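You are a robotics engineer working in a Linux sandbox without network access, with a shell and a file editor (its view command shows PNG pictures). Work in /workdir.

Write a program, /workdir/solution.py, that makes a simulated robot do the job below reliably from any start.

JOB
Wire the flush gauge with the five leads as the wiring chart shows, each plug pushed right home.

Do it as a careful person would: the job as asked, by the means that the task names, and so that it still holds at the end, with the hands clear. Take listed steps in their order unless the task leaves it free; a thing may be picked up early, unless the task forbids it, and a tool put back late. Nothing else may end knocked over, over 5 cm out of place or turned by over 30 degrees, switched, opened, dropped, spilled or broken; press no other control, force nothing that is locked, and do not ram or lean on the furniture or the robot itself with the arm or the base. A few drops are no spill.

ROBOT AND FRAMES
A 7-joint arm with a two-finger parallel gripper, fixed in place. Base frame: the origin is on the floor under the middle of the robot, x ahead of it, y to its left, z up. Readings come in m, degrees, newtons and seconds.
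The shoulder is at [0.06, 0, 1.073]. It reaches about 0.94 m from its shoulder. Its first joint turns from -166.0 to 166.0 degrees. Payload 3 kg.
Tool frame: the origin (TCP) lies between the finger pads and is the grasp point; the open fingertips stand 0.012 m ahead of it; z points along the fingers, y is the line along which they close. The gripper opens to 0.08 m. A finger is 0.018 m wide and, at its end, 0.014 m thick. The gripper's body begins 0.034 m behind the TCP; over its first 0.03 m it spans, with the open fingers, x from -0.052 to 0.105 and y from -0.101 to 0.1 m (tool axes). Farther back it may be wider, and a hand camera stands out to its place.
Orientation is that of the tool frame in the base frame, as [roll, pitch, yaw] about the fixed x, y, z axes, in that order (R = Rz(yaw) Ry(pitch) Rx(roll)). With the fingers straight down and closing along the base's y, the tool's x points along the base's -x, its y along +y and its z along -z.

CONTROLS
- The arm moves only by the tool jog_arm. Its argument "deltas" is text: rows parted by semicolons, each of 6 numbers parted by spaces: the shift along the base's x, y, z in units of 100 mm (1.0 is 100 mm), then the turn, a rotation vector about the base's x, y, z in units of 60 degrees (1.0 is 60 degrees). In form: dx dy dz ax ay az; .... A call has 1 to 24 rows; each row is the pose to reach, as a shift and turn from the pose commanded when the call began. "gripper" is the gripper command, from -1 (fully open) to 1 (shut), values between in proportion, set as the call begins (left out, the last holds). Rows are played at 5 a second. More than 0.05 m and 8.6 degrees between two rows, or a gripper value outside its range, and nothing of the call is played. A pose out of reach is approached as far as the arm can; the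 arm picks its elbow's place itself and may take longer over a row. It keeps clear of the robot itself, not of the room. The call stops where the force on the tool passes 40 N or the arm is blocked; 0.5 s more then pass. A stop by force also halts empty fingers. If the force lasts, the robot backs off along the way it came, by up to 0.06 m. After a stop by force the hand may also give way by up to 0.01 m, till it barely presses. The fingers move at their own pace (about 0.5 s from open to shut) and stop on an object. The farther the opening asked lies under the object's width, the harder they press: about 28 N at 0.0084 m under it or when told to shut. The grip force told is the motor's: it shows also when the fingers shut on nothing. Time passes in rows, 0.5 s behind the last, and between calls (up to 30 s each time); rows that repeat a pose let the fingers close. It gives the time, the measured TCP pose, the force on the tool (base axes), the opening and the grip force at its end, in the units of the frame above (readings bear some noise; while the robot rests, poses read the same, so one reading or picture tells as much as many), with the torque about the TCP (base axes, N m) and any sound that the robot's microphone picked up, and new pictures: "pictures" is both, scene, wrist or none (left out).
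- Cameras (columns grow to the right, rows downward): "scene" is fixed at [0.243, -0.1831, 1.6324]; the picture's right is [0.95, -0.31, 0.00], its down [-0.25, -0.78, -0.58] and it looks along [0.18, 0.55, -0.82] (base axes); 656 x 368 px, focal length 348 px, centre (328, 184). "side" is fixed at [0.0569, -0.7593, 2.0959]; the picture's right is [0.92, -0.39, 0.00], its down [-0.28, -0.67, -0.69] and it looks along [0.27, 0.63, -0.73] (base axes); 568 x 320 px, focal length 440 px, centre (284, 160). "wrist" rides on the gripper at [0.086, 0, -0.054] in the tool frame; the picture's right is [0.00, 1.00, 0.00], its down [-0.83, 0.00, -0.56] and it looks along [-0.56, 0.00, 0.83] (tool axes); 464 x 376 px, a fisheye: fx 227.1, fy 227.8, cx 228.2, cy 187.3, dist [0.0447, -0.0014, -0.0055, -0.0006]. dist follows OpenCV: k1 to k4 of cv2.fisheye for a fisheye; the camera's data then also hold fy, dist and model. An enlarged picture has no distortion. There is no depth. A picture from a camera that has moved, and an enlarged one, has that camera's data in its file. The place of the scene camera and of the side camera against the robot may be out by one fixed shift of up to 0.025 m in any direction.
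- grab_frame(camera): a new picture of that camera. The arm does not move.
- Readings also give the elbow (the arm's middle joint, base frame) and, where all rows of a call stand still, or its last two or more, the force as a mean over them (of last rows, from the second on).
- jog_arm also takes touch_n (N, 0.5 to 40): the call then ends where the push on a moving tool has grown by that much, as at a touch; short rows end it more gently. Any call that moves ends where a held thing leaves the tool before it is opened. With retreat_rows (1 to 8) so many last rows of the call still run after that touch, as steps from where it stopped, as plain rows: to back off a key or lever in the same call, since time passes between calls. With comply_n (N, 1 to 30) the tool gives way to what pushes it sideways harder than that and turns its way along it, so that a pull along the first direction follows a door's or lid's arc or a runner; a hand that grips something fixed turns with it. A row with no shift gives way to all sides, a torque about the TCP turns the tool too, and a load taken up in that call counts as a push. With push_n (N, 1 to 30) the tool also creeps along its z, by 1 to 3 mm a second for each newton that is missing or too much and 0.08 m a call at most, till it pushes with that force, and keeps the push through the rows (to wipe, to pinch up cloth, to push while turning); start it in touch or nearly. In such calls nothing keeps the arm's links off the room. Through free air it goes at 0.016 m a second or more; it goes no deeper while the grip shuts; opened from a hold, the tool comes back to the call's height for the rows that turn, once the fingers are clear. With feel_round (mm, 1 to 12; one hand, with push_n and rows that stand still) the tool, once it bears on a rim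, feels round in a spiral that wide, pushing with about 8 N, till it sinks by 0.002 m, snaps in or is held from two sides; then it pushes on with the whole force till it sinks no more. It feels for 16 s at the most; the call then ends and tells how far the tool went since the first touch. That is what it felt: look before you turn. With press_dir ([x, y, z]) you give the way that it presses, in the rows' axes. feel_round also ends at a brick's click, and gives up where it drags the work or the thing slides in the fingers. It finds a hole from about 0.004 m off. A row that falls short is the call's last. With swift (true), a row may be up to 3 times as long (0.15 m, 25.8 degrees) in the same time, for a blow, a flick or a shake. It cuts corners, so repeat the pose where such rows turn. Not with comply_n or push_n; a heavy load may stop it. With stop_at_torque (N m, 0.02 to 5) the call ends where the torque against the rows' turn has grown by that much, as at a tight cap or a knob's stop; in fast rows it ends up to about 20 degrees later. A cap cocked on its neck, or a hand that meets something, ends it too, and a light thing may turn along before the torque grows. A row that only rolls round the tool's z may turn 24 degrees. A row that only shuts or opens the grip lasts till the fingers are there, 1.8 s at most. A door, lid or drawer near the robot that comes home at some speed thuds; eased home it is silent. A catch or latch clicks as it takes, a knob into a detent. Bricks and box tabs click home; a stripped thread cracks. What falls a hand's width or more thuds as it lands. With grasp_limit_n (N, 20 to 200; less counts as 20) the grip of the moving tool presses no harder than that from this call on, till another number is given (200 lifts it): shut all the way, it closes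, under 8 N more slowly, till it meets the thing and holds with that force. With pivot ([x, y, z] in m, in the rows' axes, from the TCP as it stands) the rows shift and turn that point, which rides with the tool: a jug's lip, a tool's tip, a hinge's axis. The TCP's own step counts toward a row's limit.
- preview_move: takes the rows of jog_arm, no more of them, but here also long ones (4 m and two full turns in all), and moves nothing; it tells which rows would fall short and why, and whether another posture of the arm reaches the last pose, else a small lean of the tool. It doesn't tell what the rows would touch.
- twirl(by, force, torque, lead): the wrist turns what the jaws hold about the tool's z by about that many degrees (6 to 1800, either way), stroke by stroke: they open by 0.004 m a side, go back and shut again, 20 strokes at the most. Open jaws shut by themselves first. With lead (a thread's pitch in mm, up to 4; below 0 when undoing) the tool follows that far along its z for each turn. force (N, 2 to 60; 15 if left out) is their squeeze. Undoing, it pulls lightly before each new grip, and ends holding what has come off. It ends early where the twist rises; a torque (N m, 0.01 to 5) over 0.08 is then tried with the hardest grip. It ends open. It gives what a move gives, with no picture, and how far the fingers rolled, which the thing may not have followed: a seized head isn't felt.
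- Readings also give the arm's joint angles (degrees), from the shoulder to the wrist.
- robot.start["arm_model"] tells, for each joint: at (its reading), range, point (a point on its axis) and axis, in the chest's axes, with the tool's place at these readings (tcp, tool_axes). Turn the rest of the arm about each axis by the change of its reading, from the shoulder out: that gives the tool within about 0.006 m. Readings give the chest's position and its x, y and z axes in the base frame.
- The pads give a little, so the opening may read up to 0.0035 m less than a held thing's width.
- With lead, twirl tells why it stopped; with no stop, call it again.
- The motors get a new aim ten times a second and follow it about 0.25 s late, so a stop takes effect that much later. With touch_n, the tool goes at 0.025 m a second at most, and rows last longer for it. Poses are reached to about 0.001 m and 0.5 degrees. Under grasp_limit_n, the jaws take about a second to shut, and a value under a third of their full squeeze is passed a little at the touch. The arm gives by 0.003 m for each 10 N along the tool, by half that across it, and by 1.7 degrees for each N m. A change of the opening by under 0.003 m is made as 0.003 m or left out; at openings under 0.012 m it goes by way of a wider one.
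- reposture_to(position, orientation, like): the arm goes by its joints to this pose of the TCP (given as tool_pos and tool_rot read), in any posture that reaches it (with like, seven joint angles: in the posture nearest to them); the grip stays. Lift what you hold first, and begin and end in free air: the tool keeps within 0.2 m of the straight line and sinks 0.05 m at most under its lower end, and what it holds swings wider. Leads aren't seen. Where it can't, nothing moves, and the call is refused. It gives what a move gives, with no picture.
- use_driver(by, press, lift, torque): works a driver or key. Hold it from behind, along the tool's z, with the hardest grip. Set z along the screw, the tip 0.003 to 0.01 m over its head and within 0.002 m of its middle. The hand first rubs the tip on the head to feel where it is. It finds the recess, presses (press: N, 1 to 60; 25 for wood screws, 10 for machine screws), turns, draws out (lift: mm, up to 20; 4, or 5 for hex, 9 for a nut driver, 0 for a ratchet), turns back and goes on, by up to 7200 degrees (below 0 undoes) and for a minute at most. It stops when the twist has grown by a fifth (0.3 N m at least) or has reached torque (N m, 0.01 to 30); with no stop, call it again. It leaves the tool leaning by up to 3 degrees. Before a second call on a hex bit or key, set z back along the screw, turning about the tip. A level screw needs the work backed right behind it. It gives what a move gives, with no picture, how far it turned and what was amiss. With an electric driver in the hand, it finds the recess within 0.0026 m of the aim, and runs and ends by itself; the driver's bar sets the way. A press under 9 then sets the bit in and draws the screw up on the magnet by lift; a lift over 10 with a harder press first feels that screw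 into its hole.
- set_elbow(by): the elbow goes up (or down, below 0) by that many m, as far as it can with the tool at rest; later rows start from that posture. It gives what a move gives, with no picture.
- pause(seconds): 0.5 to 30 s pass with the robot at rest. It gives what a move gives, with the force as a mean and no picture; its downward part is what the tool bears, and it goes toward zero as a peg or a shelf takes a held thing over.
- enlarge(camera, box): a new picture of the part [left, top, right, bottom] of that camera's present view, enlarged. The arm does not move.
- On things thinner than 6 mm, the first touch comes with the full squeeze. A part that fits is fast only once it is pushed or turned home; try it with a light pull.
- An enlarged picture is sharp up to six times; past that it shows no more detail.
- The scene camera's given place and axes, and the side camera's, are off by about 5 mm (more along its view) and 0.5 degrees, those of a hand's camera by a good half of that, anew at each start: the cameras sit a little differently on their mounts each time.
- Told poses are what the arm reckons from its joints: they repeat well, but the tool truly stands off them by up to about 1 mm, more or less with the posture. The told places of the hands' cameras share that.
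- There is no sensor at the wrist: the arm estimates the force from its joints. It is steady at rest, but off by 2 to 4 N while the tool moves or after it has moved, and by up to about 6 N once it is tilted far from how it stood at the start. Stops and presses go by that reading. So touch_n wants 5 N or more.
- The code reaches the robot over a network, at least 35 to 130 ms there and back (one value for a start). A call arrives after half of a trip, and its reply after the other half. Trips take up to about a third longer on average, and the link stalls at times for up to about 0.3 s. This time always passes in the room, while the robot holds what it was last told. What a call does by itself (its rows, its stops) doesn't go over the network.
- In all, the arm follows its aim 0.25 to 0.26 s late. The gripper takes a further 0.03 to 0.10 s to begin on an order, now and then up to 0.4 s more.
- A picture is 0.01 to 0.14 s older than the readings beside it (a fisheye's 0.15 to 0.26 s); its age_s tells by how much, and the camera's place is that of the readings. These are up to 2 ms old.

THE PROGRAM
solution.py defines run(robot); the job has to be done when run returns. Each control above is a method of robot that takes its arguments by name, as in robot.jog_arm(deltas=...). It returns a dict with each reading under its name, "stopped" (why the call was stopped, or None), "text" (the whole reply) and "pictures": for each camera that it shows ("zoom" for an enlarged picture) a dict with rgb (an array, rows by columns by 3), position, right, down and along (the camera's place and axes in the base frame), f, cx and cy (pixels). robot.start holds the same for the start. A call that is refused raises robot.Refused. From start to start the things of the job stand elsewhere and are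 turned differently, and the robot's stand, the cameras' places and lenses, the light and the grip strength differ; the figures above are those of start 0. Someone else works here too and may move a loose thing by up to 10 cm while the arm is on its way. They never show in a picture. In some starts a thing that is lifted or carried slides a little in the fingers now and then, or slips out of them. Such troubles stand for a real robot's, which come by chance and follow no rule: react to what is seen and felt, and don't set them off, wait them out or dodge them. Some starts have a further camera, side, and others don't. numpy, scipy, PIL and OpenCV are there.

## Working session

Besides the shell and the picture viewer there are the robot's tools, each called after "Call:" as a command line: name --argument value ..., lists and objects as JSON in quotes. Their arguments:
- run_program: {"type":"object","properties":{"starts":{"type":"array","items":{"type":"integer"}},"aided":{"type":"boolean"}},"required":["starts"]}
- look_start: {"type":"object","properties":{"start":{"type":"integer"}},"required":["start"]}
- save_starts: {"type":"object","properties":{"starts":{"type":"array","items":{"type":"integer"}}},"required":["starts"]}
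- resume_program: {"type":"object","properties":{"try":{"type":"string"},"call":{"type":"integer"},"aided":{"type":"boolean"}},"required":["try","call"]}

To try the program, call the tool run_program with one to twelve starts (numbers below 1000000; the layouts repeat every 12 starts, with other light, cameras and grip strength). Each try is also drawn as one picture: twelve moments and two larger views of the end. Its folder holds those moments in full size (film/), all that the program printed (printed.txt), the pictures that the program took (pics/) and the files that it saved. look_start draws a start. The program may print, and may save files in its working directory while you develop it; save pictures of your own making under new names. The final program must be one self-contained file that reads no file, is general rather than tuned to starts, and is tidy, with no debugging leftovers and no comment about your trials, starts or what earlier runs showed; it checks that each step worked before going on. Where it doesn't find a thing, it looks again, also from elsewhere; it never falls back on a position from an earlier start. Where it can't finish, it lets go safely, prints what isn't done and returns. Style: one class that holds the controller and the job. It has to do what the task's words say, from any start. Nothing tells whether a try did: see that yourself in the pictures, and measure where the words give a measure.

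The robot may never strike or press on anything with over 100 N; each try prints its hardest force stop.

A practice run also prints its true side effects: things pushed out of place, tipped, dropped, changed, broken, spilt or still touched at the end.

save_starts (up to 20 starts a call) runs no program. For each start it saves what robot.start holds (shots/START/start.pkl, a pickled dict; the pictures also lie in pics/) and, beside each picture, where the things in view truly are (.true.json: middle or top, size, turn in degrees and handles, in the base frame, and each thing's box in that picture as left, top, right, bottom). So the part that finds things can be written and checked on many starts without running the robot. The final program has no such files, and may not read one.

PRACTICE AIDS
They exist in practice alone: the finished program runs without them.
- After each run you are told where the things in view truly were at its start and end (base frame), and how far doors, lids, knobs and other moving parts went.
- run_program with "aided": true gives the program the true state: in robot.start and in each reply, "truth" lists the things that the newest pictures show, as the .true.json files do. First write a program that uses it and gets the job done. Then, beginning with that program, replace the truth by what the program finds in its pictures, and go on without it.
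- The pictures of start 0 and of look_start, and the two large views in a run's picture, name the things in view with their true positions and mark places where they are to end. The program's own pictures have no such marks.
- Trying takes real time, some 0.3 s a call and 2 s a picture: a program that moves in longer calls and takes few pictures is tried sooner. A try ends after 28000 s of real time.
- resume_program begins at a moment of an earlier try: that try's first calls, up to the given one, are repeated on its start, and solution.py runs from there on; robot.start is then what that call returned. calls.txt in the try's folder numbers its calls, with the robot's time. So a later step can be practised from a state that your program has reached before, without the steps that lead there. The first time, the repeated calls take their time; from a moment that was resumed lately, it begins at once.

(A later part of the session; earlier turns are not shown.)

```bash
cd /workdir && wc -l src/*.py && cat src/00_head.py src/10_motion.py
```

```text
  324 src/00_head.py
  155 src/10_motion.py
   94 src/20_gauge.py
   72 src/25_chart.py
   99 src/30_bench.py
  197 src/40_plan.py
  225 src/50_job.py
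   14 src/60_run.py
 1180 total
"""Wires the flush gauge as its wiring chart shows.

The hand camera surveys the gauge, reads the chart and maps the leads. One lead after the other is then lifted by a plug
until it hangs free, and laid on top of the others with its far plug in a clear place, so that no cords wind round each
other. Each plug is pushed home until it snaps. A lead whose plugs cannot be taken as they lie is first moved by its cord.

A pose is (position, heading, lean, roll): the fingers point down, lean along the heading and roll about it.
"""
import functools
import itertools
import operator
from types import SimpleNamespace

import cv2
import numpy as np
from scipy import ndimage, signal
from scipy.optimize import least_squares, linear_sum_assignment
from scipy.spatial.transform import Rotation

UP = np.array([0.0, 0.0, 1.0])
FIRST = operator.itemgetter(0)

# The hand camera's nominal place and axes (right, down, along) in the tool frame.
CAMERA_PLACE = np.array([0.086, 0.0, -0.054])
CAMERA_AXES = np.array([[0.0, 1.0, 0.0], [-0.82696, 0.0, -0.56227], [-0.56227, 0.0, 0.82696]])

# The arm's lengths, how near and far from the shoulder it gets, and how far the hand bends back from the forearm.
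UPPER_ARM, FOREARM, WRIST_OFFSET, HAND_LENGTH = 0.327, 0.393, 0.088, 0.207
NEAREST_FLANGE, FARTHEST_WRIST, BACK_BEND = 0.31, 0.71, 23.0

# Boxes are (low corner, high corner). These are the hand's, behind its fingers, in the tool frame.
HAND_BOXES = [((-0.021, -0.102, -0.085), (0.021, 0.102, -0.034)), ((-0.027, -0.102, -0.11), (0.027, 0.102, -0.085)),
              ((-0.052, -0.017, -0.086), (-0.02, 0.017, -0.045)), ((0.02, -0.019, -0.09), (0.056, 0.019, -0.05)),
              ((0.056, -0.014, -0.09), (0.098, 0.014, -0.05)), ((0.098, -0.014, -0.095), (0.122, 0.014, -0.068)),
              ((-0.055, -0.055, -0.16), (0.055, 0.055, -0.11))]

# The gauge's frame is (depth behind the sockets' faces, left of the amplifier's middle, height over the bench).
SOCKETS = {0.32: 'probe', 0.21: 'probe', 0.10: 'channel', 0.05: 'channel', 0.0: 'channel', -0.05: 'channel',
           -0.10: 'data', -0.21: 'probe', -0.30: 'probe', -0.40: 'readout'}
PROBES = [left for left, kind in SOCKETS.items() if kind == 'probe']
SOCKET_HEIGHT = 0.045
GAUGE_BOXES = [((0.0, -0.13, 0.0), (0.135, 0.13, 0.095)), ((0.0, -0.444, 0.0), (0.1, -0.356, 0.145)),
               ((-0.023, -0.412, 0.0), (0.0, -0.388, 0.006)), ((0.018, -0.35, 0.0), (0.1, 0.37, 0.007)),
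               ((0.105, -0.37, 0.0), (0.3, 0.39, 0.13)),
               *[((0.0, left - 0.016, 0.0), (0.105, left + 0.016, 0.078)) for left in PROBES]]
# The labels of the round sockets: rise over the socket, half the side of the field, heights of a character.
LABELS = {'probe': (0.021, 0.0105, (0.009, 0.020)), 'channel': (0.029, 0.015, (0.012, 0.027))}
CHART_DEPTH, CHART_HEIGHT, CHART_LEAN = 0.30, 0.22, np.radians(18.0)
BENCH_LEVEL, BENCH_DEPTH = 0.74, 0.335
CLEAR_HEIGHT = 0.22

# The map of the bench: the depth and left of its first cell, its rows and columns, and the size of a cell.
MAP_CORNER, MAP_SHAPE, MAP_STEP = np.array([0.12, 0.7]), (521, 1401), 0.001
# In so many of its rows the cords of the plugs that are in arch over the bench.
ARCH_ROWS = 260

# A plug's body as half its length, width and height. The black plug is flat, and may stand on its edge.
ROUND, FLAT, ON_EDGE = (0.0162, 0.0072, 0.0072), (0.0153, 0.0093, 0.0066), (0.0153, 0.0066, 0.0093)
PIN, RELIEF, STANDS_OUT = 0.010, 0.013, 0.0325
CORD_WIDTH = 0.004
# A lead held by a plug: how far the other plug's tip hangs below the fingers and behind them, and how high it is lifted.
HANG, HANG_BACK, LIFT = 0.585, 0.064, 0.645

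# The leads' colours as log(R/G), log(B/G) against the bench.
CHROMA = {'red': (1.1, -0.15), 'yellow': (0.22, -1.15), 'green': (-0.7, -0.6), 'blue': (-0.38, 0.52)}
COLOURS = (*CHROMA, 'black')


def changed(record, **fields):
    return SimpleNamespace(**{**vars(record), **fields})


def unit(vector):
    return vector / (np.linalg.norm(vector, axis=-1, keepdims=True) + 1e-12)


def ahead(heading):
    """The level direction of a heading in degrees."""
    angle = np.radians(heading)
    return np.stack([np.cos(angle), np.sin(angle), 0.0 * angle], -1)


def bearing(vector):
    """The heading of a direction."""
    return np.degrees(np.arctan2(vector[..., 1], vector[..., 0]))


def wrap(angle):
    return (angle + 180.0) % 360.0 - 180.0


def askew(heading, other):
    """The smaller angle between two lines."""
    return abs(wrap(2.0 * (heading - other))) / 2.0


@functools.lru_cache(4096)
def attitude(heading, lean, roll):
    """The tool's axes at a pose, as columns; the camera is behind the fingers."""
    return Rotation.from_euler('ZXY', [heading, roll, -lean], degrees=True).as_matrix() @ np.diag([-1.0, 1.0, -1.0])


def raised(pose, rise):
    return pose[0] + rise * UP, *pose[1:]


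def between(start, end, step, eased=False):
    """Poses from behind start up to end, no more than a step apart; evenly spaced, or with a gentle start and stop."""
    turn = np.subtract(end[1:], start[1:])
    count = max(np.linalg.norm(end[0] - start[0]) / step, np.linalg.norm(turn) / 7.5)
    shares = np.linspace(0.0, 1.0, int(1.6 * count) + 10 if eased else int(count) + 2)[1:]
    return [(start[0] + (end[0] - start[0]) * share, *(start[1:] + turn * share))
            for share in (np.sin(shares * np.pi / 2) ** 2 if eased else shares)]


def viewpoint(point, distance, *angles):
    """The pose from which the hand camera looks straight at a point."""
    return point - attitude(*angles) @ (CAMERA_AXES[2] * distance + CAMERA_PLACE), *angles


def finger_boxes(inner, outer):
    """The fingers in the tool frame, with their pads anywhere between two openings."""
    return [((-half, min(sides), back), (half, max(sides), front))
            for half, thickness, back, front in ((0.009, 0.014, -0.009, 0.012), (0.0105, 0.026, -0.037, -0.009))
            for sides in np.outer((1, -1), (inner / 2, outer / 2 + thickness))]


@functools.cache
def hand_points(opening):
    """Points on the hand and on the room that its fingers sweep, in the tool frame."""
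    points = []
    for boxes, spacing in ((finger_boxes(0.0, opening), 0.005), (HAND_BOXES, 0.012)):
        for low, high in np.array(boxes):
            lines = [np.linspace(a, b, int((b - a) / spacing) + 2) for a, b in zip(low, high)]
            grid = np.stack(np.meshgrid(*lines), -1).reshape(-1, 3)
            points.append(grid[(grid == high)[:, 2] | ((grid == low) | (grid == high))[:, :2].all(1)])
    return np.concatenate(points)


def rays_meet(origin, points, boxes, margin):
    """Which of the rays from an origin through points meet one of the boxes."""
    inverse = np.moveaxis(1.0 / (points - origin + 1e-12), -1, 0).copy()
    met = np.zeros(points.shape[:-1], bool)
    for low, high in np.array(boxes):
        first, second = (inverse * (corner - origin)[:, None, None] for corner in (low - margin, high + margin))
        met |= np.minimum(first, second).max(0).clip(0.0) < np.maximum(first, second).min(0)
    return met


def project(view, points):
    """Pixel indices (column, row) of points in a view."""
    local = (np.asarray(points) - view.origin) @ view.axes.T
    if view.dist is None:
        scale = 1.0 / np.maximum(local[..., 2], 1e-6)
    else:
        radius = np.hypot(local[..., 0], local[..., 1]) + 1e-12
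        angle = np.minimum(np.arctan2(radius, local[..., 2]), 1.5)
        scale = angle * np.polyval(np.r_[view.dist[::-1], 1.0], angle ** 2) / radius
    return local[..., :2] * scale[..., None] * view.focal + view.centre


def sample(image, pixels):
    """Image values at a table of sub-pixel places; NaN outside the image."""
    return cv2.remap(image, pixels.astype(np.float32), None, cv2.INTER_LINEAR, borderValue=(np.nan,) * 4)


def plane_grid(centre, right, down, half_width, half_height, step):
    """A raster of points on a plane, rows by columns by 3."""
    columns, rows = (np.arange(-round(h / step), round(h / step) + 1) * step for h in (half_width, half_height))
    return centre + columns[None, :, None] * right + rows[:, None, None] * down


def rectify(view, grid):
    return sample(view.rgb, project(view, grid))


def morph(mask, operation, size):
    return cv2.morphologyEx(mask.astype(np.uint8), operation, cv2.getStructuringElement(cv2.MORPH_ELLIPSE, (size, size))) > 0


def blobs(mask, least):
    """The connected parts of a mask that have at least so many pixels, largest first."""
    count, labels, stats, _ = cv2.connectedComponentsWithStats(mask.astype(np.uint8))
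    order = sorted(range(1, count), key=lambda k: -stats[k, cv2.CC_STAT_AREA])
    return [labels == k for k in order if stats[k, cv2.CC_STAT_AREA] >= least]


def distances(mask):
    """How far each cell of the map is from a mask."""
    return cv2.distanceTransform((~mask).astype(np.uint8), cv2.DIST_L2, 5) * MAP_STEP


def cells(points):
    """The rows and columns on the map of points in the gauge's frame."""
    index = ((MAP_CORNER - points[..., :2]) / MAP_STEP).round().clip(0, np.array(MAP_SHAPE) - 1).astype(int)
    return index[..., 0], index[..., 1]


def chroma(rgb, reference):
    """Log colour ratios and log brightness against a reference colour."""
    ratio = np.log((rgb + 4.0) / (reference + 4.0))
    return ratio[..., ::2] - ratio[..., 1:2], ratio.max(-1)


def likeness(tint, colour):
    """How much of a lead's colour there is in each pixel: about 1 on the lead, 0 on grey or other colours."""
    target = np.array(CHROMA[colour])
    along, across = tint @ target / (target @ target), tint @ [-target[1], target[0]] / (target @ target)
    return np.nan_to_num(along - 1.5 * np.maximum(abs(across) - 0.35 * along, 0.0))


def likenesses(rgb, background):
    """The likeness of each pixel to each of the five leads."""
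    tint, brightness = chroma(rgb, background)
    grey = np.clip(2.5 - 5.0 * np.linalg.norm(tint - (0.1, -0.1), axis=-1), 0.0, 1.0)
    return {**{colour: likeness(tint, colour) for colour in CHROMA}, 'black': grey * (1.0 - np.exp(brightness))}


def character(grey, heights, rank):
    """The dark mark of a fitting height that ranks first, cut out and normalised; None if there is none."""
    ink = 1.0 - np.nan_to_num(grey / np.nanpercentile(grey, 80), nan=1.0)
    _, _, stats, middles = cv2.connectedComponentsWithStats((ink > 0.5 * np.percentile(ink, 98)).astype(np.uint8))
    marks = [k for k, (_, y, width, height, _) in enumerate(stats) if k and heights[0] < height < heights[1]
             and 0.3 * height < width < 1.3 * height and y > 0 and y + height < len(grey)]
    if not marks:
        return None
    x, y, width, height, _ = stats[min(marks, key=lambda k: rank(middles[k]))]
    cut = cv2.resize(ink[y:y + height, x:x + width].astype(np.float32), (16, 20), interpolation=cv2.INTER_AREA)
    cut = cv2.GaussianBlur(cut, (0, 0), 0.8).ravel()
    return unit(cut - cut.mean())


def shape_of(colour):
    return FLAT if colour == 'black' else ROUND


def new_plug(colour, middle, heading):
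    return SimpleNamespace(colour=colour, shape=shape_of(colour), middle=middle, heading=heading, pitch=0.0)


def centre_line(mask):
    """Cells in the middle of a single, fairly straight cord on the map, and the cord's angles there."""
    offsets = np.arange(-20.0, 21.0)
    bell = np.exp(-(offsets / 11.0) ** 2)
    mass, down, right, *squares = (cv2.sepFilter2D(mask.astype(np.float32), -1, bell * offsets ** j, bell * offsets ** i)[mask]
                                   for i, j in ((0, 0), (1, 0), (0, 1), (2, 0), (1, 1), (0, 2)))
    spread = (squares[0] - squares[2] + 2j * squares[1]) / mass
    thickness = ((squares[0] + squares[2]) / mass - abs(spread)) / 2
    good = (np.hypot(down, right) < 0.8 * mass) & (thickness < 4.5) & (abs(spread) > 40.0)
    return np.argwhere(mask)[good], np.degrees(np.angle(spread[good])) / 2


def plug_axes(heading, pitch):
    """The axes of a plug, or of several, as columns: along the pin, to its left, up."""
    return Rotation.from_euler('ZY', np.stack([heading, -pitch], -1), degrees=True).as_matrix()


@functools.cache
def plug_templates(shape):
    """A plug on the map, turned in steps of 5 degrees: body and cord count for it, their border against it."""
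    forward, left = np.mgrid[42:-43:-1, 42:-43:-1] * MAP_STEP
    x, y, _ = ahead(np.arange(0.0, 360.0, 5.0)).T[..., None, None]
    along, across = forward * x + left * y, abs(left * x - forward * y)
    outside = np.maximum(abs(along) - shape[0] - 0.001, across - shape[1])
    tail = (along < 0.0) & (along > -0.04) & (across < np.interp(-along, (shape[0], 0.03), (0.0045, 0.0025)))
    inside = (outside < 0.0) | tail
    return ((inside - 0.5 * ((outside < 0.004) & ~inside)) / inside.sum((1, 2), keepdims=True)).astype(np.float32)


def match_plug(mask, blob, shape):
    """How well a plug covers a blob on the map at best, on which cell, and at which angle."""
    row, column = (int(index.mean()) for index in np.nonzero(blob))
    patch = np.pad(mask, 60)[None, row:row + 121, column:column + 121].astype(np.float32)
    scores = signal.fftconvolve(patch, plug_templates(shape)[:, ::-1, ::-1], 'valid', axes=(1, 2))
    turn, down, right = np.unravel_index(scores.argmax(), scores.shape)
    return scores.max(), tuple(np.clip((row + down - 18, column + right - 18), 0, np.array(mask.shape) - 1)), 5.0 * turn


def outline(plug, view):
    """Points on the outline of a plug's body and strain relief in a view, in the plug's axes, and its normals there."""
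    circle = ahead(np.arange(0.0, 360.0, 15.0))[:, ::-1]
    ring = np.sign(circle) * abs(circle) ** (1.0 if plug.shape == ROUND else 0.2) * plug.shape
    end, relief = np.outer((plug.shape[0], RELIEF), (1.0, 0.0, 0.0))
    parts = np.r_[ring + end, ring - end], np.r_[circle * 0.0044 - end, circle * 0.003 - end - relief]
    pixels = [project(view, plug.middle + part @ plug_axes(plug.heading, plug.pitch).T).astype(np.float32) for part in parts]
    hulls = [cv2.convexHull(part, returnPoints=False)[:, 0] for part in pixels]
    points, normals = [], []
    for own, other in ((0, 1), (1, 0)):
        loop = np.r_[hulls[own], hulls[own][0]]
        sides = np.diff(pixels[own][loop], axis=0)
        lengths = np.r_[0.0, np.linalg.norm(sides, axis=1).cumsum()]
        for place in np.interp(np.arange(0.0, lengths[-1], 6.0), lengths, np.arange(len(loop))):
            side, share = int(place), place % 1.0
            pixel = pixels[own][loop[side]] + share * sides[side]
            if cv2.pointPolygonTest(pixels[other][hulls[other]], pixel.tolist(), False) < 0:
                points.append((1.0 - share, share) @ parts[own][loop[side:side + 2]])
                normals.append(unit(sides[side])[::-1] * (1.0, -1.0))
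    return np.array(points).reshape(-1, 3), np.array(normals).reshape(-1, 2)


def fit_plug(plug, view, along=0.0, left=0.0, up=0.0, turn=0.0, pitch=0.0):
    """The plug whose outline best meets the edges in a view, within so many mm and degrees of a guess."""
    down, right = np.gradient(cv2.GaussianBlur(np.log(view.rgb + 6.0), (0, 0), 1.2), axis=(0, 1))
    edges = np.stack([(right * right).sum(2), (right * down).sum(2), (down * down).sum(2)], -1)
    strength = np.sqrt(edges[..., :1] + edges[..., 2:])
    edges /= strength * (strength + 0.03) + 1e-9
    for scale, count, blur in ((1.0, 17, 3.0), (0.3, 9, 1.5), (0.1, 7, 0.5)):
        points, normals = outline(plug, view)
        if not len(points):
            return changed(plug, score=0.0)
        x, y = normals.T
        lines = [np.linspace(-span, span, count if span else 1) * scale for span in (along, left, up, turn, pitch)]
        steps = np.array(list(itertools.product(*lines)))
        middles = plug.middle + 0.001 * steps[:, :3] @ plug_axes(plug.heading, 0.0).T
        turns = plug_axes(plug.heading + steps[:, 3], plug.pitch + steps[:, 4])
        pixels = project(view, middles[:, None] + points @ turns.transpose(0, 2, 1))
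        met = np.nan_to_num(sample(cv2.GaussianBlur(edges, (0, 0), blur), pixels))
        scores = (met * np.c_[x * x - y * y / 2, 3.0 * x * y, y * y - x * x / 2]).sum(2).mean(1)
        best = scores.argmax()
        plug = changed(plug, middle=middles[best], heading=plug.heading + steps[best, 3], pitch=plug.pitch + steps[best, 4],
                       score=scores[best])
    return plug


class GaugeWirer:
    """The controller and the job. A step that does not work raises RuntimeError."""

    def __init__(self, robot):
        self.robot = robot
        self.shoulder = np.add(robot.start['chest position'], robot.start['arm_model']['point'][1])
        self.reply = self.position = self.axes = self.width = None
        self.heading = self.lean = self.roll = 0.0
        self.camera_error = np.zeros(6)
        self.origin = self.facing = self.frame = None
        self.wiring, self.plugged, self.cords = {}, {}, {}
        self.loose, self.suspects = [], {}
        self.tried, self.landings = ({colour: [] for colour in COLOURS} for _ in range(2))
        self.in_doubt = False
        self.note(robot.start)
        self.lens = self.look()

    # ------------------------------------------------------------------ moving

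    def note(self, reply):
        """Takes over the readings of a reply. A plug that pops out puts all plugs in doubt."""
        self.reply, self.position, self.width = reply, np.array(reply['tool_pos'], float), reply['gripper_width']
        self.axes = Rotation.from_euler('xyz', reply['tool_rot'], degrees=True).as_matrix()
        heading, self.roll, pitch = Rotation.from_matrix(self.axes * (-1.0, 1.0, -1.0)).as_euler('ZXY', degrees=True)
        self.heading, self.lean = self.heading + wrap(heading - self.heading), -pitch
        self.in_doubt |= self.heard('pop')

    def heard(self, sound):
        return sound in (self.reply.get('heard') or '')

    def pose(self):
        return self.position, self.heading, self.lean, self.roll

    def rows(self, poses):
        """Poses as rows from the present pose."""
        rows = []
        for position, *angles in poses:
            turn = Rotation.from_matrix(attitude(*angles) @ self.axes.T).as_rotvec(degrees=True)
            rows.append(' '.join('%.5f' % value for value in np.r_[(position - self.position) * 10.0, turn / 60.0]))
        return '; '.join(rows)

    def follow(self, poses, **options):
        """Goes through poses; tells whether it got to the last without being stopped."""
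        poses = poses + poses[-1:]
        while poses:
            self.note(self.robot.jog_arm(deltas=self.rows(poses[:24]), pictures='none', **options))
            if self.reply['stopped'] or 'out of reach' in self.reply['text']:
                return False
            poses = poses[23:] if len(poses) > 24 else []
        return True

    def move(self, pose, step=0.035, **options):
        """Goes straight to a pose; tells whether it got there."""
        return self.follow(between(self.pose(), pose, step), **options)

    def move_by(self, shift, step=0.035, **options):
        return self.move((self.position + shift, *self.pose()[1:]), step, **options)

    def nudge(self, shift, count=3, **options):
        """Holds a shift from the commanded pose for some rows."""
        rows = ['%.5f %.5f %.5f 0 0 0' % tuple(shift * 10.0)] * count
        self.note(self.robot.jog_arm(deltas='; '.join(rows), pictures='none', **options))

    def grip(self, opening):
        """Sets the fingers' opening; 0 shuts them with the full squeeze."""
        self.nudge(0.0 * UP, gripper=1.0 - opening / 0.04)

    def settle(self, seconds=1.2):
        self.note(self.robot.pause(seconds=seconds))

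    def rise(self, height):
        """Raises the hand to at least a height over the bench."""
        short = self.place(0.0, 0.0, height)[2] - self.position[2]
        return short < 0.005 or self.move_by(short * UP, 0.03)

    def fly(self, pose):
        """Takes the empty hand to a pose high over the bench, with the elbow up; tells whether it got there."""
        self.rise(CLEAR_HEIGHT)
        azimuth = float(bearing(self.flange(pose)))
        orientation = Rotation.from_matrix(attitude(*pose[1:])).as_euler('xyz', degrees=True)
        try:
            reply = self.robot.reposture_to(position=pose[0].tolist(), orientation=orientation.tolist(),
                                            like=[azimuth, 0.0, 0.0, 130.0, 0.0, 50.0, azimuth - float(pose[1])])
        except self.robot.Refused:
            return False
        self.heading = pose[1]
        self.note(reply)
        return np.linalg.norm(self.position - pose[0]) < 0.01

    def flange(self, pose):
        """The flange's place from the shoulder at a pose."""
        return pose[0] - HAND_LENGTH * attitude(*pose[1:])[:, 2] - self.shoulder

    def wrist(self, pose):
        """The wrist's place from the shoulder at a pose."""
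        flange, along = self.flange(pose), attitude(*pose[1:])[:, 2]
        return flange - WRIST_OFFSET * unit(flange - (flange @ along) * along)

    def unwound(self, position, heading):
        """A heading within the turn that the wrist can make at a place, and how far it is from that turn's ends."""
        middle = bearing(position - self.shoulder) + 45.0
        return middle + wrap(heading - middle), 180.0 - abs(wrap(heading - middle))

    def strain(self, pose):
        """0 where the arm holds a pose at ease, 1 at its limits."""
        flange, wrist, along = self.flange(pose), self.wrist(pose), attitude(*pose[1:])[:, 2]
        reach, radius = np.linalg.norm(wrist), np.linalg.norm(flange[:2])
        slope = np.arcsin(wrist[2] / reach) - np.arccos(min((FOREARM ** 2 + reach ** 2 - UPPER_ARM ** 2) / (2.0 * FOREARM * reach), 1.0))
        bend = np.degrees(np.arctan2(along[2], along[:2] @ flange[:2] / radius) - slope)
        margins = ((FARTHEST_WRIST - reach) / 0.05, (radius - NEAREST_FLANGE) / 0.05, wrap(BACK_BEND - bend) / 8.0,
                   0.2 + self.unwound(*pose[:2])[1] / 50.0)
        return max(1.0 - min(margins), 0.0)

    def within_reach(self, pose):
        """A pose moved out from the robot's column, or in toward it, as far as the arm needs."""
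        flange = self.flange(pose) * (1.0, 1.0, 0.0)
        for shift in np.arange(max(NEAREST_FLANGE - np.linalg.norm(flange), 0.0), -0.4, -0.003):
            moved = pose[0] + shift * unit(flange), *pose[1:]
            if np.linalg.norm(self.wrist(moved)) < FARTHEST_WRIST - 0.01:
                break
        return moved

    # ------------------------------------------------------------------ looking

    @staticmethod
    def mounted(view, error):
        """A view with the camera's place and axes that follow from the tool's pose and the mounting error."""
        return changed(view, origin=view.tool_position + view.tool_axes @ (CAMERA_PLACE + error[:3]),
                       axes=CAMERA_AXES @ Rotation.from_rotvec(error[3:]).as_matrix().T @ view.tool_axes.T)

    def as_view(self, picture):
        left, _, right = np.linalg.svd(np.array([picture['right'], picture['down'], picture['along']], float))
        tool_axes = (left @ right).T @ CAMERA_AXES
        fisheye = picture.get('model') == 'fisheye'
        view = SimpleNamespace(
            rgb=picture['rgb'].astype(np.float32), opening=self.width, tool_axes=tool_axes,
            tool_position=np.array(picture['position'], float) - tool_axes @ CAMERA_PLACE,
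            focal=np.array([picture['f'], picture['fy'] if fisheye else picture['f']]),
            centre=np.array([picture['cx'], picture['cy']]) - 0.5,
            dist=np.array(picture['dist'], float) if fisheye else None)
        return self.mounted(view, self.camera_error)

    def look(self):
        """A whole picture from the hand camera."""
        return self.as_view(self.robot.grab_frame(camera='wrist')['pictures']['wrist'])

    def zoom(self, point, radius):
        """An enlarged picture of what lies within a radius of a point."""
        view = self.mounted(changed(self.lens, tool_position=self.position, tool_axes=self.axes), self.camera_error)
        size = np.array(view.rgb.shape[1::-1])
        half = np.clip(view.focal[0] * np.arctan2(radius, np.linalg.norm(point - view.origin)), 38.0, size.min() / 2 - 1.0)
        middle = np.clip(project(view, point), half, size - half)
        box = np.r_[middle - half, middle + half].round().astype(int).tolist()
        return self.as_view(self.robot.enlarge(camera='wrist', box=box)['pictures']['zoom'])
```

```bash
cd /workdir && cat src/30_bench.py
```

```text
    # ------------------------------------------------------------------ the leads

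    def map_grid(self):
        """The map's cells as points, at the height of a plug's middle."""
        half = (np.array(MAP_SHAPE) - 1) * MAP_STEP / 2
        return plane_grid(self.place(*(MAP_CORNER - half), ROUND[2]), -self.frame[1], -self.frame[0], *half[::-1], MAP_STEP)

    def hidden(self, view, grid):
        """Which points of a grid show the gauge, a plug that is in or a finger in a view."""
        points = grid[1::3, 1::3]
        in_tool = [(place - view.tool_position) @ view.tool_axes for place in (view.origin, points)]
        met = (rays_meet(self.in_gauge(view.origin), self.in_gauge(points), self.fixed_boxes(), 0.003)
               | rays_meet(*in_tool, finger_boxes(view.opening, view.opening), 0.002))
        return cv2.resize(met.astype(np.uint8), grid.shape[1::-1], interpolation=cv2.INTER_NEAREST) > 0

    def map_leads(self, view, grid):
        """A mask for each lead on a piece of the map, and the mask of what was seen."""
        rgb = rectify(view, grid)
        seen = ~np.isnan(rgb[..., 0]) & ~self.hidden(view, grid)
        depth = self.in_gauge(grid[:, :1])[..., 0]
        on_bench = seen & (depth > 0.007 - BENCH_DEPTH)
        rgb[~on_bench] = np.median(rgb[on_bench][::7], 0) if on_bench.any() else 0.0
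        shares = likenesses(rgb, cv2.medianBlur(rgb.astype(np.uint8), 61))
        masks = {colour: (share > 0.38) & on_bench for colour, share in shares.items()}
        shaded = distances(np.any([masks[colour] for colour in CHROMA], 0)) < 0.0065
        labels, count = ndimage.label(masks['black'], np.ones((3, 3)))
        masks['black'] &= (np.bincount(labels[~shaded & (depth < 0.0)], minlength=count + 1) > 40)[labels]
        return masks, seen

    def find_plugs(self, masks, grid):
        """The loose plugs on a piece of the map, each with a score."""
        anything = morph(np.any(list(masks.values()), 0), cv2.MORPH_CLOSE, 3)
        for colour, mask in masks.items():
            bridged = morph(mask, cv2.MORPH_CLOSE, 3) | morph(mask, cv2.MORPH_CLOSE, 9) & anything
            for blob in blobs(morph(bridged, cv2.MORPH_OPEN, 11), 130)[:4]:
                score, cell, angle = match_plug(bridged, blob, shape_of(colour))
                if score > 0.55:
                    yield changed(new_plug(colour, grid[cell], self.facing + angle), score=score)

    def gap(self, left):
        """How far the plug of a socket is seen to stand out from home; NaN if it is not seen there."""
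        plug = self.plugged[left]
        guess = changed(plug, middle=plug.middle - 0.004 * self.frame[0])
        seen = fit_plug(guess, self.zoom(guess.middle, 0.04), along=8.0, left=3.0, turn=12.0)
        plain = seen.score > 0.45 and askew(seen.heading, self.facing) < 5.0
        return (plug.middle - seen.middle) @ self.frame[0] if plain else np.nan

    def scan(self, offset):
        """Maps the cords and the loose plugs from above. While in doubt it also inspects the plugs that are in."""
        grid, inspecting = self.map_grid(), self.in_doubt
        lefts = self.in_gauge(grid[0])[:, 1]
        stations = (np.array([0.41, 0.14, -0.13, -0.4]) + offset)[::1 if self.in_gauge(self.position)[1] > 0.0 else -1]
        nearest = np.full(MAP_SHAPE, np.inf)
        self.cords, self.in_doubt = {colour: np.zeros(MAP_SHAPE, bool) for colour in self.wiring}, False
        found, gaps = [], {}
        for station in stations:
            position = self.place(-0.11, station, 0.29)
            outward = (position - self.shoulder) * (1.0, 1.0, 0.0)
            pose = position - unit(outward) * max(np.linalg.norm(outward) - 0.72, 0.0), self.facing, -12.0, 0.0
            if not (station != stations[0] and self.move(pose, 0.045) or self.fly(pose)):
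                self.in_doubt |= inspecting
                continue
            self.settle(0.8)
            if inspecting:
                gaps |= {left: self.gap(left) for left in self.plugged if stations[abs(stations - left).argmin()] == station}
            view = self.zoom(self.place(-0.165, station, 0.0), 0.23)
            piece = np.s_[:, slice(*np.nonzero(abs(lefts - station) < 0.3)[0][[0, -1]])]
            masks, seen = self.map_leads(view, grid[piece])
            distance = np.where(seen, abs(lefts[piece[1]] - self.in_gauge(view.origin)[1]), np.inf)
            for colour, mask in masks.items():
                np.copyto(self.cords[colour][piece], mask, where=distance < nearest[piece])
            nearest[piece] = np.minimum(nearest[piece], distance)
            found += [(plug.score - np.linalg.norm((plug.middle - view.origin)[:2]), plug)
                      for plug in self.find_plugs(masks, grid[piece])]
        usual = min(np.nanmedian([0.0, *gaps.values()]), 0.001)
        self.suspects |= {left: np.nan_to_num(gap) for left, gap in gaps.items() if not gap < usual + 0.0013}
        self.loose = []
        for _, plug in sorted(found, key=lambda entry: -entry[0]):
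            apart = [np.linalg.norm(other.middle - plug.middle) for other in self.loose if other.colour == plug.colour]
            if len(apart) < len(self.free_sockets(plug.colour)) and min(apart, default=1.0) > 0.02:
                self.loose.append(plug)

    def rested(self, plug, view):
        """A plug moved along the line of sight until it rests on the bench."""
        height = self.origin[2] + plug.shape[2] + plug.shape[0] * np.radians(abs(plug.pitch))
        ray = plug.middle - view.origin
        return changed(plug, middle=plug.middle + ray / ray[2] * (height - plug.middle[2]))

    def sight(self, plug):
        """A plug as it lies now, seen from close by. Its cord may lift its tail."""
        self.settle()
        view = self.zoom(plug.middle, 0.04)
        found = []
        for shape, pitch in itertools.product((FLAT, ON_EDGE) if plug.colour == 'black' else (ROUND,), (0.0, -9.0, -18.0)):
            seen = fit_plug(self.rested(changed(plug, shape=shape, pitch=pitch), view), view, along=8.0, left=7.0, turn=10.0)
            seen = self.rested(fit_plug(seen, view, along=3.0, pitch=7.0 if pitch else 0.0), view)
            found.append(fit_plug(seen, view, along=5.0, left=3.0, turn=6.0))
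        return max(found, key=lambda seen: seen.score + 0.02 * (seen.pitch == 0.0))
```

```bash
cd /workdir && cat src/40_plan.py
```

```text
    # ------------------------------------------------------------------ planning

    def free_sockets(self, colour):
        return [left for left in self.wiring[colour] if left not in self.plugged]

    def footprint(self, plug, before, behind, margin):
        """The cells under a plug's body, made longer at its ends and wider."""
        length, width, _ = plug.shape
        corners = [(along, side * (width + margin), 0.0) for along, side in (
            (length + before, 1), (length + before, -1), (-length - behind, -1), (-length - behind, 1))]
        rows, columns = cells(self.in_gauge(plug.middle + corners @ plug_axes(plug.heading, 0.0).T))
        return cv2.fillConvexPoly(np.zeros(MAP_SHAPE, np.uint8), np.c_[columns, rows].astype(np.int32), 1) > 0

    def heights(self, plugs=()):
        """The map of how high the hand has to stay to clear the gauge, the plugs that are in and some loose plugs."""
        heights = np.full(MAP_SHAPE, -1.0, np.float32)
        for plug in plugs:
            heights[self.footprint(plug, 0.002, RELIEF, 0.002)] = 0.021
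        for low, high in np.array(self.fixed_boxes()):
            rows, columns = cells(np.array([high + 0.002, low - 0.002]))
            patch = heights[rows[0]:rows[1] + 1, columns[0]:columns[1] + 1]
            patch[:] = np.maximum(patch, high[2] + 0.003)
        return heights

    def other_leads(self, colour):
        return morph(np.any([mask for other, mask in self.cords.items() if other != colour], 0), cv2.MORPH_OPEN, 2)

    def surroundings(self, plug):
        """What is around a plug: the heights of other things, how far cords and their arches are, and whether it is covered."""
        others = self.other_leads(plug.colour)
        own = morph(self.cords[plug.colour] & ~self.footprint(plug, 0.005, 0.04, 0.005), cv2.MORPH_OPEN, 2)
        top = self.footprint(plug, -0.003, -0.003, -0.003) | self.footprint(plug, PIN, RELIEF + 0.005, 0.002 - plug.shape[1])
        arches = np.zeros(MAP_SHAPE, bool)
        for colour in {seated.colour for seated in self.plugged.values()} - {plug.colour}:
            arches[:ARCH_ROWS] |= self.cords[colour][:ARCH_ROWS]
        return SimpleNamespace(heights=self.heights([other for other in self.loose if other is not plug]),
                               cords=distances(others | own), arches=distances(arches),
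                               covered=(others & top).sum() > 10 and len(self.free_sockets(plug.colour)) == 2)

    def hand(self, pose, opening):
        """Points on the hand at a pose, in the gauge's frame."""
        return self.in_gauge(pose[0]) + hand_points(round(opening, 3)) @ (self.frame @ attitude(*pose[1:])).T

    def fits(self, pose, opening, heights):
        points = self.hand(pose, opening)
        return bool((points[:, 2] > heights[cells(points)]).all())

    def room(self, grasp, cords):
        """How far the fingertips of a grasp stay from cords."""
        points = self.hand(grasp.pose, grasp.opening)
        return cords[cells(points[points[:, 2] < points[:, 2].min() + 0.005])].min()

    def grasp_at(self, point, heading, lean, width, skew, tips):
        """A grasp on something of a width that lies askew to the hand, with the fingertips so high over the bench."""
        height = tips + 0.012 * np.cos(np.radians(lean)) + 0.009 * abs(np.sin(np.radians(lean)))
        position, angle = np.r_[point[:2], self.origin[2] + height], np.radians(skew)
        opening = (width + 0.005) / np.cos(angle) + 0.018 * np.tan(angle) + max(0.013 - width, 0.004)
        return SimpleNamespace(pose=(position, self.unwound(position, heading)[0], lean, 0.0), width=width, opening=opening)

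    def body_grasp(self, plug, around, lean, back):
        """The cost of a grasp on a plug's body, some way back from its middle, and that grasp; None if it cannot be made."""
        where = plug.middle - back * ahead(plug.heading), plug.heading, lean, 2.0 * plug.shape[1], 0.0
        grasp = self.grasp_at(*where, 0.002)
        strain = self.strain(grasp.pose)
        if strain > 1.0 or not self.fits(grasp.pose, grasp.opening, around.heights):
            return None
        room = self.room(grasp, around.cords)
        cost = 0.6 * strain ** 2 + 50.0 * max(0.006 - room, 0.0) + 0.025 * max(lean - 14.0, 0.0) + 3.5 * around.covered
        camera = self.in_gauge(grasp.pose[0] + attitude(*grasp.pose[1:]) @ CAMERA_PLACE)
        cost += 2.0 * (lean > 14.0 and around.arches[cells(camera)] < 0.035)
        if room > 0.0015:
            return cost, grasp
        return cost + 0.5 + abs(lean) / 40.0, self.grasp_at(*where, CORD_WIDTH + 0.001)

    def lined_up(self, plug, pose, left, gap, roll):
        """The pose in which a hand that took a plug at a pose holds it square to a socket, with a gap to the face."""
        held = (plug.middle - pose[0]) @ attitude(*pose[1:]) * (1.0, 0.0, 1.0)
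        angles = self.facing, pose[2] - plug.pitch, roll
        return self.place(-gap - plug.shape[0], left, SOCKET_HEIGHT) - attitude(*angles) @ held, *angles

    def plug_grasps(self, plug, around, left):
        """The grasps with which a loose plug can go into a socket, with their costs."""
        for lean, back in itertools.product((14.0, 7.0, 21.0, 28.0, 0.0), (0.003, 0.007, 0.0, 0.012)):
            found = self.body_grasp(plug, around, lean, back)
            if not found:
                continue
            cost, grasp = found
            homes = [self.lined_up(plug, grasp.pose, left, 0.0, roll)
                     for roll in ((0.0, 6.0, 12.0, -6.0, -12.0) if plug.shape == ROUND else (0.0,))]
            for extra, home in sorted(((self.strain(home) ** 2 + 0.01 * abs(home[3]), home) for home in homes), key=FIRST):
                if extra < 0.9 and self.fits(home, grasp.opening, around.heights):
                    extra += 0.004 * abs(lean - 12.0) + 15.0 * abs(back - 0.003)
                    yield cost + extra, changed(grasp, socket=left, roll=home[3])
                    break

    def cord_grasps(self, colour, left):
        """The grasps on a lead's cord, with their costs. Before the gauge the fingers stand off centre."""
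        heights, others, grid = self.heights(self.loose), distances(self.other_leads(colour)), self.map_grid()
        headings = self.facing + np.arange(0.0, 360.0, 15.0)
        places, angles = centre_line(self.cords[colour])
        for k in np.unique(places // 8, axis=0, return_index=True)[1]:
            point, course = grid[tuple(places[k])], self.facing + angles[k]
            aside = max(self.in_gauge(point)[0] + 0.024, 0.0)
            far = min([0.2] + [np.linalg.norm(plug.middle - point) for plug in self.loose if plug.colour == colour])
            for heading, lean in itertools.product(headings[askew(headings, course) < 40.0], (0.0, -18.0, 18.0)):
                grasp = self.grasp_at(point - aside * self.frame[0], heading, lean, CORD_WIDTH, askew(heading, course), 0.0)
                grasp = changed(grasp, opening=grasp.opening + 2.0 * aside, socket=left)
                if aside < 0.025 and self.fits(grasp.pose, grasp.opening, heights) and self.strain(grasp.pose) < 1.0:
                    yield (3.0 * far + 0.6 * self.strain(grasp.pose) ** 2 + (askew(heading, course) / 55.0) ** 2 + 0.01 * abs(lean)
                           + 20.0 * aside + 3.0 / (1.0 + (self.room(grasp, others) / 0.003) ** 2)), grasp

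    def crowding(self, colour, middles, headings):
        """A cost for each place where a plug might be laid, for being near other leads, the gauge or an edge."""
        others = distances(self.other_leads(colour))
        clear = np.min([others[cells(self.in_gauge(middles + along * ahead(headings)))] for along in (-0.03, 0.0, 0.03)], 0)
        depths, lefts, _ = self.in_gauge(middles).T
        radii = np.linalg.norm((middles - self.shoulder)[:, :2], axis=1)
        return (1.5 * np.exp(-clear / 0.02) + 25.0 * (abs(depths + 0.19) - 0.06).clip(0.0)
                + 40.0 * (abs(lefts) - 0.55).clip(0.0) + 12.0 * (abs(radii - 0.55) - 0.19).clip(0.0))

    def lay_line(self, plug, across=False):
        """The poses through which a hanging lead is laid along the bench, so that its far plug comes to lie as given.

        The hand heads along the line, which lays a flat plug as the held one is turned, or across it.
        """
        heading = self.facing + (0.0 if across else max(wrap(plug.heading + 180.0 - self.facing), -70.0))
        over = np.r_[plug.middle[:2], self.origin[2]] + HANG_BACK * ahead(heading)
        return [(over + (plug.shape[0] + PIN - along) * ahead(plug.heading) + (HANG + rise) * UP, heading, 14.0, 0.0)
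                for along, rise in ((0.0, LIFT - HANG), (0.0, 0.02), (0.015, -0.015), (0.1, -0.04), (0.37, -0.315))]

    def landing(self, colour, left):
        """The cost of the best place for a lead's far plug while the other goes into a socket, and the plug in that place."""
        middles = self.map_grid()[200:420:10, ::10].reshape(-1, 3)
        depths, sideways, _ = (self.in_gauge(middles) - (-0.12, left, 0.0)).T
        headings = self.facing + np.copysign(90.0, sideways)
        other, = set(self.wiring[colour]) - {left}
        costs = (self.crowding(colour, middles, headings) + 30.0 * (np.hypot(depths, sideways) - 0.42).clip(0.0)
                 + 12.0 * (0.35 - abs(sideways)).clip(0.0) ** 2 + 0.5 * (sideways * (other - left) < 0.0))
        for middle in self.landings[colour]:
            costs += 0.5 * (np.linalg.norm(middles - middle, axis=1) < 0.06)
        around = SimpleNamespace(heights=self.heights(), cords=np.ones(MAP_SHAPE), arches=np.ones(MAP_SHAPE), covered=False)
        options = []
        for k in np.argsort(costs):
            plug = new_plug(colour, middles[k], headings[k])
            if self.strain(self.lay_line(plug)[0]) < 0.75:
                options.append((costs[k] + min([3.0] + [cost for cost, _ in self.plug_grasps(plug, around, other)]), plug))
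                if len(options) > 40 or min(options, key=FIRST)[0] < costs[k] + 0.3:
                    break
        return min(options, key=FIRST)

    def options(self, colour):
        """The steps that can come next for a lead: cost, method, plug and grasp.

        A lead that is begun is finished first. Of the others, those come first that have to be fetched, then those
        nearest the gauge, which the plugs that are in would hem in.
        """
        free = self.free_sockets(colour)
        plugs = [(plug, self.surroundings(plug)) for plug in self.loose if plug.colour == colour]
        direct = [(cost, self.connect, plug, grasp) for (plug, around), left in itertools.product(plugs, free)
                  for cost, grasp in self.plug_grasps(plug, around, left)]
        if len(free) < 2:
            seated = [self.plugged[left] for left in self.wiring[colour] if left in self.plugged]
            return direct + [(-3.0 if plug.grasp.socket in self.suspects else 2.5, self.replug, plug, plug.grasp)
                             for plug in seated if free or plug.grasp.socket in self.suspects]
        landings = {left: self.landing(colour, left)[0] for left in free}
        rank = 8.0 + 8.0 * np.median(np.r_[0.2, np.nonzero(self.cords[colour])[0] * MAP_STEP])
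        options = [(rank + cost + 0.7 * landings[grasp.socket], *option, grasp) for cost, *option, grasp in direct]
        if min([np.inf] + [option[0] for option in direct]) > 3.0 or len(self.tried[colour]) > 1:
            options += [((rank + 1.5 if direct else 5.0) + cost, self.fetch, new_plug(colour, grasp.pose[0], grasp.pose[1]), grasp)
                        for cost, grasp in self.cord_grasps(colour, min(landings, key=landings.get))]
        return options

    def choices(self):
        """The steps that can come next, best first. A grasp that failed before is put off."""
        choices = []
        for colour in sorted(self.wiring, key=lambda colour: len(self.free_sockets(colour))):
            if len(self.free_sockets(colour)) == 2 and min([np.inf] + [choice[0] for choice in choices]) < 2.0:
                break
            for cost, step, plug, grasp in self.options(colour):
                near = [np.linalg.norm(position - grasp.pose[0]) < 0.02 for position in self.tried[colour]]
                choices.append((cost + 0.2 * len(near) + 0.7 * sum(near), step, plug, grasp))
        return [choice[1:] for choice in sorted(choices, key=FIRST)]

    def resting_pose(self, colour):
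        """A pose near by at which what is held can be laid down clear of other things, within its cord's reach."""
        level = self.grasp_at(self.position, self.heading, 14.0, self.width, 0.0, 0.002).pose[0]
        places = plane_grid(level, *self.frame[:2], 0.25, 0.25, 0.01).reshape(-1, 3)
        costs = self.crowding(colour, places, self.heading) + 2.0 * np.linalg.norm(places - level, axis=1)
        for left in set(self.wiring[colour]) & set(self.plugged):
            costs += 30.0 * (np.linalg.norm(places - self.place(-0.12, left, 0.0), axis=1) - 0.4).clip(0.0)
        heights = self.heights()
        for place in places[np.argsort(costs)[:600]]:
            pose = place, self.heading, self.lean, 0.0
            if self.strain(pose) < 0.9 and self.fits(pose, self.width + 0.025, heights):
                return self.grasp_at(place, self.heading, self.lean, self.width, 0.0, 0.002).pose[0], *pose[1:]
        raise RuntimeError('there is no place for the %s lead' % colour)
```

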